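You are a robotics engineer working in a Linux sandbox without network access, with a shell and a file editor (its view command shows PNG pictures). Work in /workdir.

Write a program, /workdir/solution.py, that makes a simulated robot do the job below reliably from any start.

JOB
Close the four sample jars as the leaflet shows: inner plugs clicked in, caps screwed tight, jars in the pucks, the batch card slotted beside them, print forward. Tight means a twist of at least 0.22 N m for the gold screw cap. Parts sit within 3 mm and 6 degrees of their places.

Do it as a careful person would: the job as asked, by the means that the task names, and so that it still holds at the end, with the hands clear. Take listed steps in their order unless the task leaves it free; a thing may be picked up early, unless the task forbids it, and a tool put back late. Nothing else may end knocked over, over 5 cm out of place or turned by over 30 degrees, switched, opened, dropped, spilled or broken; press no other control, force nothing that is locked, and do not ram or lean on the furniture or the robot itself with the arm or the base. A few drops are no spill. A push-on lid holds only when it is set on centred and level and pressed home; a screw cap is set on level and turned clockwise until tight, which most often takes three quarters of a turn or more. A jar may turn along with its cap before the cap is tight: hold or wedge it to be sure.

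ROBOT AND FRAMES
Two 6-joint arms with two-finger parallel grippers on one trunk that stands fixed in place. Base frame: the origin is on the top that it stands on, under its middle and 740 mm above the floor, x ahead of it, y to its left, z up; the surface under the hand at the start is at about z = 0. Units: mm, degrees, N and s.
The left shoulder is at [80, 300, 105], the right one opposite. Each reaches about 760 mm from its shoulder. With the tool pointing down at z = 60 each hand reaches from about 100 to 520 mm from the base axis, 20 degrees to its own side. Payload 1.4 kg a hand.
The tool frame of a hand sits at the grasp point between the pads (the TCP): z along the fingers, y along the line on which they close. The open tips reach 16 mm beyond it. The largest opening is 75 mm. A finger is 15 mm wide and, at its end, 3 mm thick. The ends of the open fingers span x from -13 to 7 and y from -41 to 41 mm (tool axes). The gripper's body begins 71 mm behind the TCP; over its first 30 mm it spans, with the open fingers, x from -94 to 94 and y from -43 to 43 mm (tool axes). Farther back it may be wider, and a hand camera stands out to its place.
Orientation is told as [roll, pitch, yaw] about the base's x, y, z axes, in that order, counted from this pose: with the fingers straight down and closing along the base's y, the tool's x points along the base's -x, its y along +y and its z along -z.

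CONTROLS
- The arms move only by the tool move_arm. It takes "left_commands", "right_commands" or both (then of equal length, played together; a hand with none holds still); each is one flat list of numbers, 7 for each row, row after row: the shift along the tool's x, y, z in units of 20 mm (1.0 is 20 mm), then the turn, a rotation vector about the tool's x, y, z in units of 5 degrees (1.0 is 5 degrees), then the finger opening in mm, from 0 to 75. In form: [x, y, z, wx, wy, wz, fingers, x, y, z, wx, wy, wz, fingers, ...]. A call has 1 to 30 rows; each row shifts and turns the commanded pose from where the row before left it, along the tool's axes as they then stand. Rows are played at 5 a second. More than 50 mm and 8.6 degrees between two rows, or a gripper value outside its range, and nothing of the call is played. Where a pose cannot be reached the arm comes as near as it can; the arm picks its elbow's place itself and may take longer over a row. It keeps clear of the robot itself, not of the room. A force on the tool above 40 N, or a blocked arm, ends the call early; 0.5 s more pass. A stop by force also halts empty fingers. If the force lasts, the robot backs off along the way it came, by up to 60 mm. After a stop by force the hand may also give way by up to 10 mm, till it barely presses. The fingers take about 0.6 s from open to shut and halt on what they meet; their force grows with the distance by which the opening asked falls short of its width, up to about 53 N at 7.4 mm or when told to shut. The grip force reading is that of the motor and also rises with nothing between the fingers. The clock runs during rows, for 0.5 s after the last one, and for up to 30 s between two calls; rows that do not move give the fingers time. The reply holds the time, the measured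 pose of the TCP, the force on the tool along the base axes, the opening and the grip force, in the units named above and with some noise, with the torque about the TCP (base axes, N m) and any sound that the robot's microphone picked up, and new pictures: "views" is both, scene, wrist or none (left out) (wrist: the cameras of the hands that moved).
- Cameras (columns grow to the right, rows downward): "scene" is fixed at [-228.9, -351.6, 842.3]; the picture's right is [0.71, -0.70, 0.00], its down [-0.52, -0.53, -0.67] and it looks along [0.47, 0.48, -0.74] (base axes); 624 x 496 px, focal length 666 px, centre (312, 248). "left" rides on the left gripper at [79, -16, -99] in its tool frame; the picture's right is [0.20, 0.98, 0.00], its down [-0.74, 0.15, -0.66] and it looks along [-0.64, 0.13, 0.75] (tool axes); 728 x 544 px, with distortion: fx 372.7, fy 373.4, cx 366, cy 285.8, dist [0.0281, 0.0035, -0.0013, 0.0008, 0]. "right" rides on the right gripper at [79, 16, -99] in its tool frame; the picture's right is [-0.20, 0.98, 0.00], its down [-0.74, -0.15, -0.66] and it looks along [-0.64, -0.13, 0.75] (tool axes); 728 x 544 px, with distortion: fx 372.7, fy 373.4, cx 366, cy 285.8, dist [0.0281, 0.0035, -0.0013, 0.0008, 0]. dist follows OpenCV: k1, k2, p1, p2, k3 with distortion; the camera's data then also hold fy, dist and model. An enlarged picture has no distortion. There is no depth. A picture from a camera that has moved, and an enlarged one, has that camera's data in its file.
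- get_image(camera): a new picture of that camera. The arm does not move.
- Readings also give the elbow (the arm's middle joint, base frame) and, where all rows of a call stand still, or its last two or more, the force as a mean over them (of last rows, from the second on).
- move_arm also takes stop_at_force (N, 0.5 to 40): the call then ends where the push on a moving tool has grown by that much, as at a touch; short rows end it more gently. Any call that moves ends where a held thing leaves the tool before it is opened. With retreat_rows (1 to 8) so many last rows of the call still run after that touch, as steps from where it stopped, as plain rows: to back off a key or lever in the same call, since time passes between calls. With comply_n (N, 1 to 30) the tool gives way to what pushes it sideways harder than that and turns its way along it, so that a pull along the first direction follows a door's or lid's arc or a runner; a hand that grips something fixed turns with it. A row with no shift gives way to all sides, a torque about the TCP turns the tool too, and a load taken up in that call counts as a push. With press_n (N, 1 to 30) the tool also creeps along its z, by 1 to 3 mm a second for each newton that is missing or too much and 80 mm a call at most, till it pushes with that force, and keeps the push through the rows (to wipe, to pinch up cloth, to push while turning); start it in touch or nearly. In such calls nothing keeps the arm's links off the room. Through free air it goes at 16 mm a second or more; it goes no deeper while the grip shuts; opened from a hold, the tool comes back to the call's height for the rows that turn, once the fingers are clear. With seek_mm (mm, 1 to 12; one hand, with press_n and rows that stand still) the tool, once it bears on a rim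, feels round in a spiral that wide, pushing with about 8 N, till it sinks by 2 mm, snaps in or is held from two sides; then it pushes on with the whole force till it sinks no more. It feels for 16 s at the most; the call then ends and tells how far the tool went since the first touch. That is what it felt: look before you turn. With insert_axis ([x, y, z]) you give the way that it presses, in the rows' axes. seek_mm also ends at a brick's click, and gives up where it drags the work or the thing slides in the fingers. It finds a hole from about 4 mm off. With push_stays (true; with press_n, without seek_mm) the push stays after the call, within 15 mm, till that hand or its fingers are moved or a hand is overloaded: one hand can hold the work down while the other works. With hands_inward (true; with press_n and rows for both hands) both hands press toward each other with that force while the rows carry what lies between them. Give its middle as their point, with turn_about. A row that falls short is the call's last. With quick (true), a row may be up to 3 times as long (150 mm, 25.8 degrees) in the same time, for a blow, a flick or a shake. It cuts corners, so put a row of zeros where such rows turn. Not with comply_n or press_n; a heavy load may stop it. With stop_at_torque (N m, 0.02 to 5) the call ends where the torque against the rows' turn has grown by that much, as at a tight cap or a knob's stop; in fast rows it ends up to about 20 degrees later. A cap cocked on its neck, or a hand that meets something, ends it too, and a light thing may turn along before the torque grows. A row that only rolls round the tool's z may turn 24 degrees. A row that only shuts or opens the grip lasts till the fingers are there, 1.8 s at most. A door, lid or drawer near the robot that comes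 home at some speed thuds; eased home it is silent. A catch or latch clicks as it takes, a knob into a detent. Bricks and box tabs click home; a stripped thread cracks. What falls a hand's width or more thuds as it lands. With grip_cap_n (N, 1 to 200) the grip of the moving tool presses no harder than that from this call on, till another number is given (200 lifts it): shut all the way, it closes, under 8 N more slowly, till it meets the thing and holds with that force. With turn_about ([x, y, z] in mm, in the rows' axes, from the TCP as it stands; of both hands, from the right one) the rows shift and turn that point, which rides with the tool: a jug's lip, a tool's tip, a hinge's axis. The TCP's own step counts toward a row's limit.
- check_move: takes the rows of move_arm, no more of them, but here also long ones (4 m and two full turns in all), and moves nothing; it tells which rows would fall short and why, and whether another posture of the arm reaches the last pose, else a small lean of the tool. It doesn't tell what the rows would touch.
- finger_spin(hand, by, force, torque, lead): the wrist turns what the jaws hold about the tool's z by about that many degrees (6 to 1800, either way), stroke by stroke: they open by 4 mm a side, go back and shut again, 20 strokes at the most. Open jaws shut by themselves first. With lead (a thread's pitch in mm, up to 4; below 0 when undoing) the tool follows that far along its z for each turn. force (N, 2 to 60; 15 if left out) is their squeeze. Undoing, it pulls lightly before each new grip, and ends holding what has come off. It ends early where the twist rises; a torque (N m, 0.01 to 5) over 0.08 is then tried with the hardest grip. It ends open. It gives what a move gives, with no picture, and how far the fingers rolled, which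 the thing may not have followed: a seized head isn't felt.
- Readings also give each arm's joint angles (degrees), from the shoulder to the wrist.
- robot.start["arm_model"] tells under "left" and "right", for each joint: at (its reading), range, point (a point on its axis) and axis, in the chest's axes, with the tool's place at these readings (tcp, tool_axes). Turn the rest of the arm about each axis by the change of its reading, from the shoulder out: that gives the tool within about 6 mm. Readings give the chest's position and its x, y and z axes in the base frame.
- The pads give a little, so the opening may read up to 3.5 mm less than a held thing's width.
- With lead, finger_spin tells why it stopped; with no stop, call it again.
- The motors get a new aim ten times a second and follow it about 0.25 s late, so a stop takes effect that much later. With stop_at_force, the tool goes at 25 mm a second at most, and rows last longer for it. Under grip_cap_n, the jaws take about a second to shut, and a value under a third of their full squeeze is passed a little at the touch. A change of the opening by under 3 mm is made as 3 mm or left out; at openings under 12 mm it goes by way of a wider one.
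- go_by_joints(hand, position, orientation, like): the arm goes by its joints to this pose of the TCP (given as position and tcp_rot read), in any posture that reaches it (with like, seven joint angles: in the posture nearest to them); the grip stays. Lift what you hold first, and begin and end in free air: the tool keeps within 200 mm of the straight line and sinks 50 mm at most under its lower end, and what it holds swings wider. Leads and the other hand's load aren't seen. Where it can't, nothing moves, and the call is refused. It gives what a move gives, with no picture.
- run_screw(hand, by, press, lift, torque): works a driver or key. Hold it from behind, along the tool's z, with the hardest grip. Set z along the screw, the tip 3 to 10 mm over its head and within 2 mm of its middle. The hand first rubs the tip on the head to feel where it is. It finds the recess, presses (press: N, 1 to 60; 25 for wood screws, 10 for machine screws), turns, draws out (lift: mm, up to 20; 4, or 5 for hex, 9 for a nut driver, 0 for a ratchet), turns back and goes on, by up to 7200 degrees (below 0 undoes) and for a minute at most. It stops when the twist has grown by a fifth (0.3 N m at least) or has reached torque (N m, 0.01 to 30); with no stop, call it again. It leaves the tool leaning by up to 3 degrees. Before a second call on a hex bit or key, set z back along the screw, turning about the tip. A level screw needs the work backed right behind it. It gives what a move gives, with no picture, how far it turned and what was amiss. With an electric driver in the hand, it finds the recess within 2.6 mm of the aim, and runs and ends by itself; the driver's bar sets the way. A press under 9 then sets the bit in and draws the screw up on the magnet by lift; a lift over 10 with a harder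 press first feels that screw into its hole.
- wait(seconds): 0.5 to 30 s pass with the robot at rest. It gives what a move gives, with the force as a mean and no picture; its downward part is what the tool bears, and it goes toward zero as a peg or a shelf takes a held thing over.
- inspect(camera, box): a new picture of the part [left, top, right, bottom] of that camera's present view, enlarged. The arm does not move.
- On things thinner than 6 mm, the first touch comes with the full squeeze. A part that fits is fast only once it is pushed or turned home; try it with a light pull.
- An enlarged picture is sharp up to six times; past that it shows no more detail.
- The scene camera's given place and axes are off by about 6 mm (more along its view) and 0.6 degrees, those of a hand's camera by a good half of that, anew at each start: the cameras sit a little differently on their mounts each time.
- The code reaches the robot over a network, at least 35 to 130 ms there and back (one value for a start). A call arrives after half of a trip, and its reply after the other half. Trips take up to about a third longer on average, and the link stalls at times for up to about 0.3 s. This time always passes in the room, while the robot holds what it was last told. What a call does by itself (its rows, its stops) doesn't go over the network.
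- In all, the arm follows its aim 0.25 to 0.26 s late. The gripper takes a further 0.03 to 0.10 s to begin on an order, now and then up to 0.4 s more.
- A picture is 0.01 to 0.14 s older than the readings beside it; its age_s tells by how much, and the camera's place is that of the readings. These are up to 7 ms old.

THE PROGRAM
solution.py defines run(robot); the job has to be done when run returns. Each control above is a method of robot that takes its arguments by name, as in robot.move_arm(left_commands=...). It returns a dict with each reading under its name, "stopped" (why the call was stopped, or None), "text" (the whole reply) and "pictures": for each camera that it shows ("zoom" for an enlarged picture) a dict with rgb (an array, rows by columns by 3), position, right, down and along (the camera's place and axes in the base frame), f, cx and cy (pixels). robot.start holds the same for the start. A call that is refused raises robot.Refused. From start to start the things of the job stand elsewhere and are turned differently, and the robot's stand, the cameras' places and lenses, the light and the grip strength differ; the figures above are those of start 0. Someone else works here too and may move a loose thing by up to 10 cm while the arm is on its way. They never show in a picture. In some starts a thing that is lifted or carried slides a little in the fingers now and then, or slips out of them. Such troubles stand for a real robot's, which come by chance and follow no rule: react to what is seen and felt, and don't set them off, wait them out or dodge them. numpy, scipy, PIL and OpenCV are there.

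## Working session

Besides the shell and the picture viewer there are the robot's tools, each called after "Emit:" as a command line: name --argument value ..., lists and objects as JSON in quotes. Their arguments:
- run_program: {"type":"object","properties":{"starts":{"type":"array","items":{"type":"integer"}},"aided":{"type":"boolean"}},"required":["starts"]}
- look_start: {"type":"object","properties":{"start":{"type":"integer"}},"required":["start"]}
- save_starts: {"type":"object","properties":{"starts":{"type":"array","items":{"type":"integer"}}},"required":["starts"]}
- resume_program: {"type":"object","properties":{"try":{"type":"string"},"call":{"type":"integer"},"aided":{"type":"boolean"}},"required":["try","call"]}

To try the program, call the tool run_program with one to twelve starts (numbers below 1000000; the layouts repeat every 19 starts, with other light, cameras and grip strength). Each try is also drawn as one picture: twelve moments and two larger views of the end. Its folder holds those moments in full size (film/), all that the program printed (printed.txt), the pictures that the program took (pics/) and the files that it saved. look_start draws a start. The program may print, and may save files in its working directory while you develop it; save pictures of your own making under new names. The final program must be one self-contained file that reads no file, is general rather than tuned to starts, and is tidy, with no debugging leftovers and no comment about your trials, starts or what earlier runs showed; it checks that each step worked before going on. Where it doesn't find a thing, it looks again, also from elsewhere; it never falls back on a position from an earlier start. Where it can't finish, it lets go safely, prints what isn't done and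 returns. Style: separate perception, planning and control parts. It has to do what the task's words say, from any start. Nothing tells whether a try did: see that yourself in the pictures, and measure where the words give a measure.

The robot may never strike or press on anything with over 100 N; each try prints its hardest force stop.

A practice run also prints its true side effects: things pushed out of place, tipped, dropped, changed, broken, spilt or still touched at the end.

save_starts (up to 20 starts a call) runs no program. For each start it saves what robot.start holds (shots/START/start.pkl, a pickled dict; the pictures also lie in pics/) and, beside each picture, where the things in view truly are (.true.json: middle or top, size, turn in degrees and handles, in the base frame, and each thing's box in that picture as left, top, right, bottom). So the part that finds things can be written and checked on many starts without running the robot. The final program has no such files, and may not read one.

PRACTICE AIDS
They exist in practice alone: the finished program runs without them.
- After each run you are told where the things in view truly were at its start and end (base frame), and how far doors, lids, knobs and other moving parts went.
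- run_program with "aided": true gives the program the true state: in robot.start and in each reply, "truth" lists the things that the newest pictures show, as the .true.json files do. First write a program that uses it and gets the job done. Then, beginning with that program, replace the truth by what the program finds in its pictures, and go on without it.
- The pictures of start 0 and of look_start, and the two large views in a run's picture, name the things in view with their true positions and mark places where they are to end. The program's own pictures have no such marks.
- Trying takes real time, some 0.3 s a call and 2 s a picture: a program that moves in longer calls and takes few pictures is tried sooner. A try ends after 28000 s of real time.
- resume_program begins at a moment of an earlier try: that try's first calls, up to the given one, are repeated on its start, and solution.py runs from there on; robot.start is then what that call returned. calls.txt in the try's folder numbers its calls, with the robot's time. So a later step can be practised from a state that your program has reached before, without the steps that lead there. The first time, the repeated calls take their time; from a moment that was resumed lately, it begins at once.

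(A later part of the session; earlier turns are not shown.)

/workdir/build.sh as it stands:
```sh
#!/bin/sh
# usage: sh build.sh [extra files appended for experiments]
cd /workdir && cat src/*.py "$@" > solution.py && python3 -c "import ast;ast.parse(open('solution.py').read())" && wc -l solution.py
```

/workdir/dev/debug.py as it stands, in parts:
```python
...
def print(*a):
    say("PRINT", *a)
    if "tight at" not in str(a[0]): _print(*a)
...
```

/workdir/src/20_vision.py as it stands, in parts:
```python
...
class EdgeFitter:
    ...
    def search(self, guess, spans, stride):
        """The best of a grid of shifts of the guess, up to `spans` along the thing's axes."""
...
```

```bash
cd /workdir; cat > solution.py <<'E'
def run(robot):
    def show(tag, r):
        T = [t for t in r.get("truth", []) if t["name"].endswith("plug") and t["centre"][0] > 335 or t["name"].endswith("jar") and t["centre"][1] > 400]
        print(tag, r.get("left_position"), r.get("left_force"), r.get("left_width"), r.get("left_finger_force"), [(t["name"][-4:], t["centre"], t["foot_top_z"], t["tilt"]) for t in T], [l for l in r["text"].splitlines() if l.startswith("heard")])
    show("wait", robot.wait(seconds=4))
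    show("look", robot.get_image(camera="left"))
    show("open", robot.move_arm(left_commands=[0, 0, 0, 0, 0, 0, 60.0] * 2, views="wrist"))
E
```

```text
(no output)
```

Emit:
resume_program --try "028_start28" --call 149 --aided true

```text
start 28: the program ran to its end; ended at 244 s after 3 calls; force stops 0; side effects: none; picture: runs/031_start28/film.png
truly, at the start (base frame, mm): sample jar middle [220.0, 300.0, 21.0], turned -97.0 degrees; sample jar middle [327.0, 321.0, 21.0], turned 91.0 degrees; sample jar middle [125.0, 178.0, 21.0], turned 175.0 degrees; sample jar middle [231.0, 213.0, 21.0], turned 2.0 degrees; white inner plug middle [263.0, 553.0, 24.0], turned -101.0 degrees; gold screw cap middle [174.0, 66.0, 11.0], turned -86.0 degrees; white inner plug middle [251.0, 489.0, 24.0], turned -101.0 degrees; gold screw cap middle [95.0, 42.0, 11.0], turned 0.0 degrees; white inner plug middle [328.0, 541.0, 24.0], turned -101.0 degrees; gold screw cap middle [301.0, 87.0, 11.0], turned -153.0 degrees; white inner plug middle [315.0, 476.0, 24.0], turned -101.0 degrees; gold screw cap middle [214.0, -87.0, 11.0], turned 60.0 degrees; leaflet middle [647.0, 343.0, 133.0], turned -74.0 degrees; plug board middle [289.0, 515.0, 10.0], turned -101.0 degrees; card stand middle [454.0, -53.0, 14.0], turned -55.0 degrees
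truly, at the end (base frame, mm): sample jar middle [420.0, 247.0, 51.0], turned 180.0 degrees; sample jar middle [421.0, 416.0, 51.0], turned 135.0 degrees; sample jar middle [421.0, 164.0, 51.0], turned 157.0 degrees; sample jar middle [420.0, 333.0, 51.0], turned 64.0 degrees; batch card middle [454.0, -53.0, 47.0], turned -55.0 degrees; white inner plug middle [263.0, 553.0, 24.0], turned -101.0 degrees; gold screw cap middle [174.0, 66.0, 11.0], turned -86.0 degrees; white inner plug middle [421.0, 415.0, 71.0], turned 151.0 degrees; white inner plug middle [328.0, 541.0, 24.0], turned -101.0 degrees; gold screw cap middle [301.0, 87.0, 11.0], turned -153.0 degrees; white inner plug middle [315.0, 476.0, 24.0], turned -101.0 degrees; plug board middle [289.0, 515.0, 10.0], turned -101.0 degrees; leaflet middle [647.0, 343.0, 133.0], turned -74.0 degrees
wait [419.9, 418.2, 89.0] [0.1, 0.4, 1.6] 43.3 13.7 [(' jar', [421.0, 417.0, 51.0], [30.0, 71.0], 0), ('plug', [421.0, 416.0, 73.0], [70.0, 77.0], 0)] []
look None None None None [(' jar', [421.0, 417.0, 51.0], [30.0, 71.0], 0), ('plug', [421.0, 416.0, 73.0], [70.0, 77.0], 0)] []
open [419.8, 418.3, 89.3] [0.2, 0.7, 1.8] 60.3 0.1 [(' jar', [421.0, 416.0, 51.0], [30.0, 71.0], 0), ('plug', [421.0, 415.0, 71.0], [67.0, 74.0], 0)] []
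```

```bash
cd /workdir; python3 - <<'E'
import glob,re
for d in sorted(glob.glob('runs/028_*')+glob.glob('runs/026_*')):
    s=open(d+'/dev.txt').read(); s=s[s.index('== the plug of puck 1'):s.index('== the cap of puck 1')]; out=[]
    y=None
    for l in s.splitlines():
        m=re.search(r't(\d+)y(-?\d+)$',l)
        if 'tips at' in l: tips=l.split()[-1]
        if ' held ' in l and m: y=int(m.group(2)); w=re.search(r' w ([\d.]+)',l).group(1)
        if '  down' in l: dn=re.search(r'down \[\s*(\S+)\s+(\S+)\s+(\S+)',l).groups()
        if 'seated plug' in l and m and y is not None: out.append(f"{(int(m.group(2))-y+180)%360-180:4d} (tips {tips} z {dn[2]})"); y=None
    print(d[5:],' '.join(out))
E
```

```text
026_start16    0 (tips 0.6 z 2.3)    0 (tips 1.2 z 2.5)    0 (tips 1.3 z 2.3)    1 (tips 0.7 z 2.1)
026_start21   -2 (tips 0.5 z 3.6)    0 (tips 1.1 z 2.8)    1 (tips -0.0 z 4.3)   -1 (tips 1.2 z 2.6)
026_start6   -5 (tips 0.5 z 4.6)    0 (tips -0.7 z 3.2)    0 (tips 2.6 z 2.)    2 (tips 1.8 z 2.6)
026_start8  -12 (tips -0.3 z 4.5)    5 (tips 0.7 z 3.9)    0 (tips 1.1 z 2.2)   -4 (tips 0.6 z 3.8)
028_start19    0 (tips 1.4 z 2.5)    0 (tips 0.5 z 3.)   -1 (tips 0.3 z 2.4)   -3 (tips 2.5 z 1.5)
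028_start20   -1 (tips 0.8 z 3.9)    3 (tips 0.3 z 4.1)    0 (tips -0.8 z 4.2)    2 (tips -1.2 z 5.5)
028_start22   -1 (tips -0.3 z 4.2)    0 (tips 0.3 z 3.2)   -1 (tips 1.0 z 2.5)
028_start23    1 (tips 1.5 z 2.5)   -1 (tips 0.7 z 2.3)    1 (tips -0.4 z 3.6)    0 (tips 1.0 z 2.2)
028_start24    0 (tips 1.2 z 3.)    4 (tips 0.6 z 4.2)   -7 (tips 0.6 z 3.3)    0 (tips 1.7 z 2.2)
028_start26   -2 (tips 0.5 z 4.6)   -9 (tips 1.0 z 3.4)   10 (tips -0.4 z 4.2)   -1 (tips 1.6 z 2.)
028_start27    8 (tips 0.9 z 3.6)    1 (tips 1.2 z 3.3)  -20 (tips 0.8 z 3.2)    0 (tips 0.4 z 4.4)
028_start28    2 (tips 1.9 z 4.6)    6 (tips -0.6 z 4.9)    0 (tips 2.3 z 1.7)
028_start29    1 (tips 1.6 z 3.6)   -1 (tips 0.8 z 3.)   -5 (tips 0.9 z 3.1)    0 (tips 2.8 z 1.)
028_start30   -3 (tips 0.4 z 4.2)    1 (tips 0.8 z 3.4)    2 (tips -0.5 z 4.2)   -7 (tips 0.5 z 3.4)
028_start31    0 (tips 0.6 z 3.4)    2 (tips 0.5 z 3.2)   -1 (tips 1.2 z 2.7)  -21 (tips 0.3 z 3.7)
028_start32   -2 (tips 0.7 z 3.7)   -2 (tips 1.6 z 2.3)    0 (tips 1.4 z 2.2)   -2 (tips 1.7 z 3.2)
```

```bash
cd /workdir; cat > solution.py <<'E'
def run(robot):
    def show(tag, r):
        T = [t for t in r.get("truth", []) if t["name"].endswith("plug") and t["centre"][0] > 335 or t["name"].endswith("jar") and t["centre"][1] > 400]
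        print(tag, r.get("left_position"), r.get("left_force"), r.get("left_width"), r.get("left_finger_force"), [(t["name"][-4:], t["centre"], t["foot_top_z"], t["tilt"], t["yaw"]) for t in T], [l for l in r["text"].splitlines() if l.startswith("heard")])
    show("look", robot.get_image(camera="left"))
    show("open", robot.move_arm(left_commands=[0, 0, 0, 0, 0, 0, 46.5] * 2, views="wrist"))
E
```

```text
(no output)
```

Emit:
resume_program --try "028_start28" --call 149 --aided true

```text
start 28: the program ran to its end; ended at 239 s after 2 calls; force stops 0; side effects: none; picture: runs/032_start28/film.png
truly, at the start (base frame, mm): sample jar middle [220.0, 300.0, 21.0], turned -97.0 degrees; sample jar middle [327.0, 321.0, 21.0], turned 91.0 degrees; sample jar middle [125.0, 178.0, 21.0], turned 175.0 degrees; sample jar middle [231.0, 213.0, 21.0], turned 2.0 degrees; white inner plug middle [263.0, 553.0, 24.0], turned -101.0 degrees; gold screw cap middle [174.0, 66.0, 11.0], turned -86.0 degrees; white inner plug middle [251.0, 489.0, 24.0], turned -101.0 degrees; gold screw cap middle [95.0, 42.0, 11.0], turned 0.0 degrees; white inner plug middle [328.0, 541.0, 24.0], turned -101.0 degrees; gold screw cap middle [301.0, 87.0, 11.0], turned -153.0 degrees; white inner plug middle [315.0, 476.0, 24.0], turned -101.0 degrees; gold screw cap middle [214.0, -87.0, 11.0], turned 60.0 degrees; leaflet middle [647.0, 343.0, 133.0], turned -74.0 degrees; plug board middle [289.0, 515.0, 10.0], turned -101.0 degrees; card stand middle [454.0, -53.0, 14.0], turned -55.0 degrees
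truly, at the end (base frame, mm): sample jar middle [420.0, 247.0, 51.0], turned 180.0 degrees; sample jar middle [420.0, 416.0, 51.0], turned 136.0 degrees; sample jar middle [421.0, 164.0, 51.0], turned 157.0 degrees; sample jar middle [420.0, 333.0, 51.0], turned 64.0 degrees; batch card middle [454.0, -53.0, 47.0], turned -55.0 degrees; white inner plug middle [263.0, 553.0, 24.0], turned -101.0 degrees; gold screw cap middle [174.0, 66.0, 11.0], turned -86.0 degrees; white inner plug middle [421.0, 417.0, 71.0], turned -144.0 degrees; white inner plug middle [328.0, 541.0, 24.0], turned -101.0 degrees; gold screw cap middle [301.0, 87.0, 11.0], turned -153.0 degrees; white inner plug middle [315.0, 476.0, 24.0], turned -101.0 degrees; plug board middle [289.0, 515.0, 10.0], turned -101.0 degrees; leaflet middle [647.0, 343.0, 133.0], turned -74.0 degrees
look None None None None [(' jar', [421.0, 417.0, 51.0], [30.0, 71.0], 0, 135.0), ('plug', [421.0, 416.0, 73.0], [70.0, 77.0], 0, -112.0)] []
open [419.9, 418.2, 89.2] [0.9, 0.5, 1.3] 46.3 0.1 [(' jar', [420.0, 416.0, 51.0], [30.0, 71.0], 0, 136.0), ('plug', [421.0, 417.0, 71.0], [67.0, 74.0], 0, -144.0)] []
```

```bash
cd /workdir; cat > solution.py <<'E'
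def run(robot):
    def show(tag, r):
        T = [t for t in r.get("truth", []) if t["name"].endswith("plug") and t["centre"][0] > 335 or t["name"].endswith("jar") and t["centre"][1] > 400]
        print(tag, r.get("left_position"), r.get("left_force"), r.get("left_width"), r.get("left_finger_force"), [(t["name"][-4:], t["centre"], t["foot_top_z"], t["tilt"], t["yaw"]) for t in T], [l for l in r["text"].splitlines() if l.startswith("heard")])
    show("lift", robot.move_arm(left_commands=[0.04, 0, -0.18, 0, 0, 0, 0] + [0] * 7, views="wrist"))
    show("open", robot.move_arm(left_commands=[0, 0, 0, 0, 0, 0, 60] * 2, views="wrist"))
E
```

```text
(no output)
```

Emit:
resume_program --try "028_start28" --call 149 --aided true

```text
start 28: the program ran to its end; ended at 240 s after 2 calls; force stops 0; side effects: none; picture: runs/033_start28/film.png
truly, at the start (base frame, mm): sample jar middle [220.0, 300.0, 21.0], turned -97.0 degrees; sample jar middle [327.0, 321.0, 21.0], turned 91.0 degrees; sample jar middle [125.0, 178.0, 21.0], turned 175.0 degrees; sample jar middle [231.0, 213.0, 21.0], turned 2.0 degrees; white inner plug middle [263.0, 553.0, 24.0], turned -101.0 degrees; gold screw cap middle [174.0, 66.0, 11.0], turned -86.0 degrees; white inner plug middle [251.0, 489.0, 24.0], turned -101.0 degrees; gold screw cap middle [95.0, 42.0, 11.0], turned 0.0 degrees; white inner plug middle [328.0, 541.0, 24.0], turned -101.0 degrees; gold screw cap middle [301.0, 87.0, 11.0], turned -153.0 degrees; white inner plug middle [315.0, 476.0, 24.0], turned -101.0 degrees; gold screw cap middle [214.0, -87.0, 11.0], turned 60.0 degrees; leaflet middle [647.0, 343.0, 133.0], turned -74.0 degrees; plug board middle [289.0, 515.0, 10.0],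 turned -101.0 degrees; card stand middle [454.0, -53.0, 14.0], turned -55.0 degrees
truly, at the end (base frame, mm): sample jar middle [420.0, 247.0, 51.0], turned 180.0 degrees; sample jar middle [421.0, 416.0, 51.0], turned 135.0 degrees; sample jar middle [421.0, 164.0, 51.0], turned 157.0 degrees; sample jar middle [420.0, 333.0, 51.0], turned 64.0 degrees; batch card middle [454.0, -53.0, 47.0], turned -55.0 degrees; white inner plug middle [263.0, 553.0, 24.0], turned -101.0 degrees; gold screw cap middle [174.0, 66.0, 11.0], turned -86.0 degrees; white inner plug middle [422.0, 413.0, 73.0], turned -123.0 degrees; white inner plug middle [328.0, 541.0, 24.0], turned -101.0 degrees; gold screw cap middle [301.0, 87.0, 11.0], turned -153.0 degrees; white inner plug middle [315.0, 476.0, 24.0], turned -101.0 degrees; plug board middle [289.0, 515.0, 10.0], turned -101.0 degrees; leaflet middle [647.0, 343.0, 133.0], turned -74.0 degrees
lift [419.9, 418.0, 89.2] [-1.3, 0.2, -0.5] 43.3 13.5 [(' jar', [421.0, 417.0, 51.0], [30.0, 71.0], 0, 135.0), ('plug', [421.0, 416.0, 73.0], [70.0, 77.0], 0, -112.0)] []
open [418.9, 418.2, 89.6] [-0.4, 0.4, 0.8] 60.3 0.1 [(' jar', [421.0, 416.0, 51.0], [30.0, 71.0], 0, 135.0), ('plug', [422.0, 413.0, 73.0], [63.0, 82.0], 11, -123.0)] []
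```

```bash
cd /workdir; awk '/== the jar of puck 3/,/== the jar of puck 4/' runs/028_start23/dev.txt | cut -c1-200 | grep -v "take_in"; awk '/== the cap of puck 1/,/stand_over/' runs/028_start23/dev.txt | cut -c1-200 | head -40
```

```text
[174 #87] == the jar of puck 3 real 272
[181 #89] PLAN right jar [ 335.2 -108.5    0. ] -> [416.5  -2.8  30. ] merit 11.5 lean 12 grip [-3.5  0.  33.9] heading -15 
[187 #91]   confirm jar False 0.21/30 R0.91/368 [ 335.2 -108.5    0. ] moved [0. 0. 0.] 
[187 #91] things cap(288,-203,0) cap(175,-166,0) cap(360,-314,0) cap(185,-290,0) card(464,-301,12) jar(333,16,0) jar(280,-108,0) plug(233,267,20) plug(224,202,20) plug(299,258,20) plug(289,192,20)
[187 #91] PRINT the jar of puck 3: a jar was no longer where it had been seen
[187 #91]   RECOVER
[192 #94] PLAN right jar [ 280.4 -107.6    0. ] -> [416.5  -2.8  30. ] merit 11.9 lean 12 grip [-3.5  0.  33.9] heading 0 
[194 #96]   confirm jar True 0.90/128 R0.93/378 [ 272.8 -107.6    0. ] moved [-7.6 -0.1  0. ] T[279, -110]z[0.0, 41.0]t0y-13
[196 #98]   confirm jar True 0.95/133 R0.84/311 [ 273.  -107.4    0. ] moved [0.2 0.2 0. ] T[279, -110]z[0.0, 41.0]t0y-13
[201 #102]   grip w 52.8 30.6
[201 #102]   tips at 14.3
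[203 #103]    * stopped in row 4 (right hand): the held thing left the tool; the commanded pose is now the measured one
[203 #103] PRINT the jar of puck 3: the right arm lost the jar
[203 #103]   RECOVER
[208 #108] things cap(288,-203,0) cap(359,-313,0) cap(175,-166,0) cap(185,-290,0) card(464,-301,12) jar(333,16,0) jar(268,-111,0) plug(233,267,20) plug(224,202,20) plug(299,258,20) plug(289,192,20)
[208 #109] PLAN right jar [ 267.6 -111.4    0. ] -> [416.5  -2.8  30. ] merit 12.0 lean 12 grip [-3.5  0.  33.9] heading 0 
[213 #111]   confirm jar True 0.93/132 R0.90/361 [ 267.7 -111.     0. ] moved [0.1 0.4 0. ] T[274, -114]z[0.0, 41.0]t0y-13
[214 #113]   confirm jar True 0.92/129 R0.84/305 [ 268.  -111.2    0. ] moved [ 0.2 -0.2  0. ] T[274, -114]z[0.0, 41.0]t0y-13
[218 #116]   grip w 52.8 30.7
[218 #116]   tips at 15.4
[222 #119]    * stopped in row 4 (right hand): the held thing left the tool; the commanded pose is now the measured one
[222 #119] PRINT the jar of puck 3: the right arm lost the jar
[222 #119]   RECOVER
[226 #124] things cap(288,-203,0) cap(359,-313,0) cap(175,-166,0) cap(185,-290,0) card(464,-301,12) jar(333,16,0) jar(266,-124,0) plug(233,267,20) plug(224,202,20) plug(299,258,20) plug(289,192,20)
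[226 #125] PLAN right jar [ 266.3 -124.     0. ] -> [416.5  -2.8  30. ] merit 12.0 lean 12 grip [-3.5  0.  33.9] heading 0 
[231 #127]   confirm jar True 0.89/127 R0.93/386 [ 266.5 -124.     0. ] moved [0.2 0.  0. ] T[273, -127]z[0.0, 41.0]t0y-49
[232 #129]   confirm jar True 0.93/130 R0.83/303 [ 266.6 -124.1    0. ] moved [ 0.1 -0.2  0. ] T[273, -127]z[0.0, 41.0]t0y-49
[237 #132]   grip w 52.8 30.6
[237 #132]   tips at 14.9
[243 #136]   held 0.72/97 [ 0.4 -0.   0.2 -0.   0.   0. ] R0.85/162 w 52.8 at [415.4  -5.7  75.5] t1 T[419, -5]z[55.0, 96.0]t1y-20
[244 #138]   held 0.80/107 [-0.  -0.   0.1 -0.1 -0.1 -0. ] R0.90/123 w 52.8 at [415.3  -5.2  61.4] t1 T[419, -4]z[39.0, 82.0]t1y-20
[251 #145]   down [ 0.4  0.7  0.6 -0.1 -0.3  0.2] [5.6, 3.8, 2.5]
[254 #148]   seated jar 0.86/120 R0.92/146 [ 0.1 -0.   0.2  0.2  0.2 -0. ] T[420, -2]z[30.0, 71.0]t0y-19
[254 #148] == the jar of puck 4 real 370
[489 #301] == the cap of puck 1 real 629
[495 #303] PLAN left cap [ 288.  -203.3    0. ] -> [420.8 165.2  57.5] merit 9.2 lean 26 grip [-6.2  0.  22.9] heading 0 
[504 #306]   confirm cap True 0.82/112 r0.98/57 [ 289.1 -203.7    0. ] moved [ 1.1 -0.4  0. ] T[296, -205]z[0.0, 21.0]t0y-89
[505 #308]   confirm cap True 0.76/103 r1.00/58 [ 289.6 -203.5    0. ] moved [0.6 0.2 0. ] T[296, -205]z[0.0, 21.0]t0y-89
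[511 #313]   grip w 54.8 36.3
[511 #313]   tips at 9.5
[516 #317]   held 0.71/87 [ 4.4 -0.8 -6.1  0.4  0.6 -0. ] R0.73/77 w 54.8 at [426.9 164.7  96.1] t1 T[420, 165]z[91.0, 113.0]t1y-15
[517 #319]   held 0.67/83 [-0.1  0.1 -0.   0.   0.2  0. ] R0.70/78 w 54.8 at [422.3 167.7  89.2] t1 T[416, 167]z[85.0, 107.0]t1y-14
[523 #325]   held 0.64/79 [ 0.6 -0.  -0.2 -0.2 -0.3  0. ] R0.71/75 w 54.8 at [421.9 164.8 104.3] t1 T[415, 164]z[99.0, 122.0]t2y-14
[524 #327]   held 0.67/83 [ 0.5  0.  -0.2 -0.1 -0.2  0. ] R0.71/84 w 54.8 at [420.6 165.5  91.3] t1 T[413, 165]z[87.0, 109.0]t1y-14
[531 #333]   held 0.65/81 [-0.3 -0.   0.1  0.1  0.1 -0. ] R0.70/76 w 54.8 at [420.3 163.5 103.9] t0 T[413, 163]z[99.0, 121.0]t1y-14
[532 #335]   held 0.68/84 [-0.3 -0.   0.1  0.2  0.1 -0. ] R0.65/80 w 54.8 at [419.4 163.9  91.5] t0 T[413, 163]z[87.0, 109.0]t1y-14
[541 #344] PRINT the cap of puck 1: the cap did not go down into its place
[541 #344]   RECOVER
[545 #347]   held 0.76/88 [-3.6 -0.4  2.8 -1.2  2.7 -0. ] R0.83/158 w 54.8 at [188.9  82.6  36.7] t3 T[189, 80]z[29.0, 51.0]t1y-82
[547 #349]   held 0.76/87 [-0.2  0.1  0.1  0.1 -0.  -0. ] R0.80/144 w 54.8 at [189.1  80.   21.4] t0 T[189, 77]z[12.0, 37.0]t3y-83
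[551 #353]   down [ 1.1  0.4 -1.3 -0.1 -0.3  0. ] [-1.2, -0.5, -0.1]
[553 #356] PLAN left cap [190.  80.   0.] -> [420.8 165.2  57.5] merit 13.4 lean 12 grip [-3.5  0.  22.9] heading 0 
[556 #358]   confirm cap True 0.93/127 R0.92/168 [189.1  80.4   0. ] moved [-0.9  0.4  0. ] T[190, 76]z[0.0, 21.0]t0y-82
[558 #360]   confirm cap True 0.85/116 r0.86/55 [188.1  79.7   0. ] moved [-1.  -0.7  0. ] T[190, 76]z[0.0, 21.0]t0y-82
[563 #364]   grip w 54.8 36.2
[563 #364]   tips at 5.5
[568 #368]   held 0.85/93 [ 0.5  0.6 -0.3  0.  -0.1  0. ] R0.79/107 w 54.8 at [422.5 164.2 101.8] t0 T[421, 165]z[92.0, 114.0]t1y-14
[569 #370]   held 0.91/97 [-0.  -0.   0.1 -0.1 -0.   0. ] R0.76/112 w 54.8 at [421.8 164.3  90.5] t0 T[420, 165]z[81.0, 102.0]t0y-14
[573 #373]   down [ 0.5 -0.3  1.7  0.  -0.4 -0.1] [-0.9, 1.7, 1.3]
[577 #376]   turn 60 F7
[583 #379]   stand_over cap left lean 30 stroke 104.0 merit 14.0
```

```bash
cd /workdir; python3 - <<'E'
import glob,re
import numpy as np
for d in sorted(glob.glob('runs/028_*')+glob.glob('runs/026_*')):
    out=[]; step=''
    for l in open(d+'/dev.txt'):
        if '== the' in l: step=l.split('== the ')[1].split()[0]
        m=re.search(r'#(\d+)\]   held (\S+) \[([^]]*)\]',l)
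        if m:
            t=np.array(m.group(3).split(),float)
            if np.abs(t[:3]).max()>1.6 or np.abs(t[3:]).max()>2.0: out.append(f'{step}#{m.group(1)} {m.group(2)} {t}')
    print(d[5:],'; '.join(out))
E
```

```text
026_start16 cap#375 0.83/88 [-2.4 -0.9  1.2 -1.  -0.1 -0. ]
026_start21 
026_start6 plug#310 0.81/98 [-0.1  0.8 -1.9  0.4 -0.8  0. ]; cap#510 0.92/104 [ 0.   0.  -2.3 -0.1  0.4 -0. ]
026_start8 
028_start19 cap#436 0.87/96 [ 0.2 -0.1  0.2 -0.2 -2.4 -0. ]; batch#605 0.96/70 [-0.5  1.  -1.8  0.7 -0.  -0.2]
028_start20 
028_start22 
028_start23 cap#317 0.71/87 [ 4.4 -0.8 -6.1  0.4  0.6 -0. ]; cap#347 0.76/88 [-3.6 -0.4  2.8 -1.2  2.7 -0. ]
028_start24 
028_start26 cap#462 0.93/101 [ 1.6  1.   2.7  0.1 -1.   0. ]
028_start27 
028_start28 
028_start29 
028_start30 cap#365 0.74/84 [ 1.7  0.3 -0.2  0.2 -0.7 -0. ]
028_start31 
028_start32 
```

```bash
cd /workdir && sh build.sh dev/debug.py && wc -l src/* solution.py
```

```text
2085 solution.py
   184 src/10_geometry.py
   188 src/20_vision.py
   364 src/30_parts.py
   128 src/40_calibration.py
   129 src/50_scene.py
   269 src/60_planning.py
   180 src/70_arm.py
   292 src/80_hands.py
   253 src/90_job.py
  2085 solution.py
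  4072 total
```

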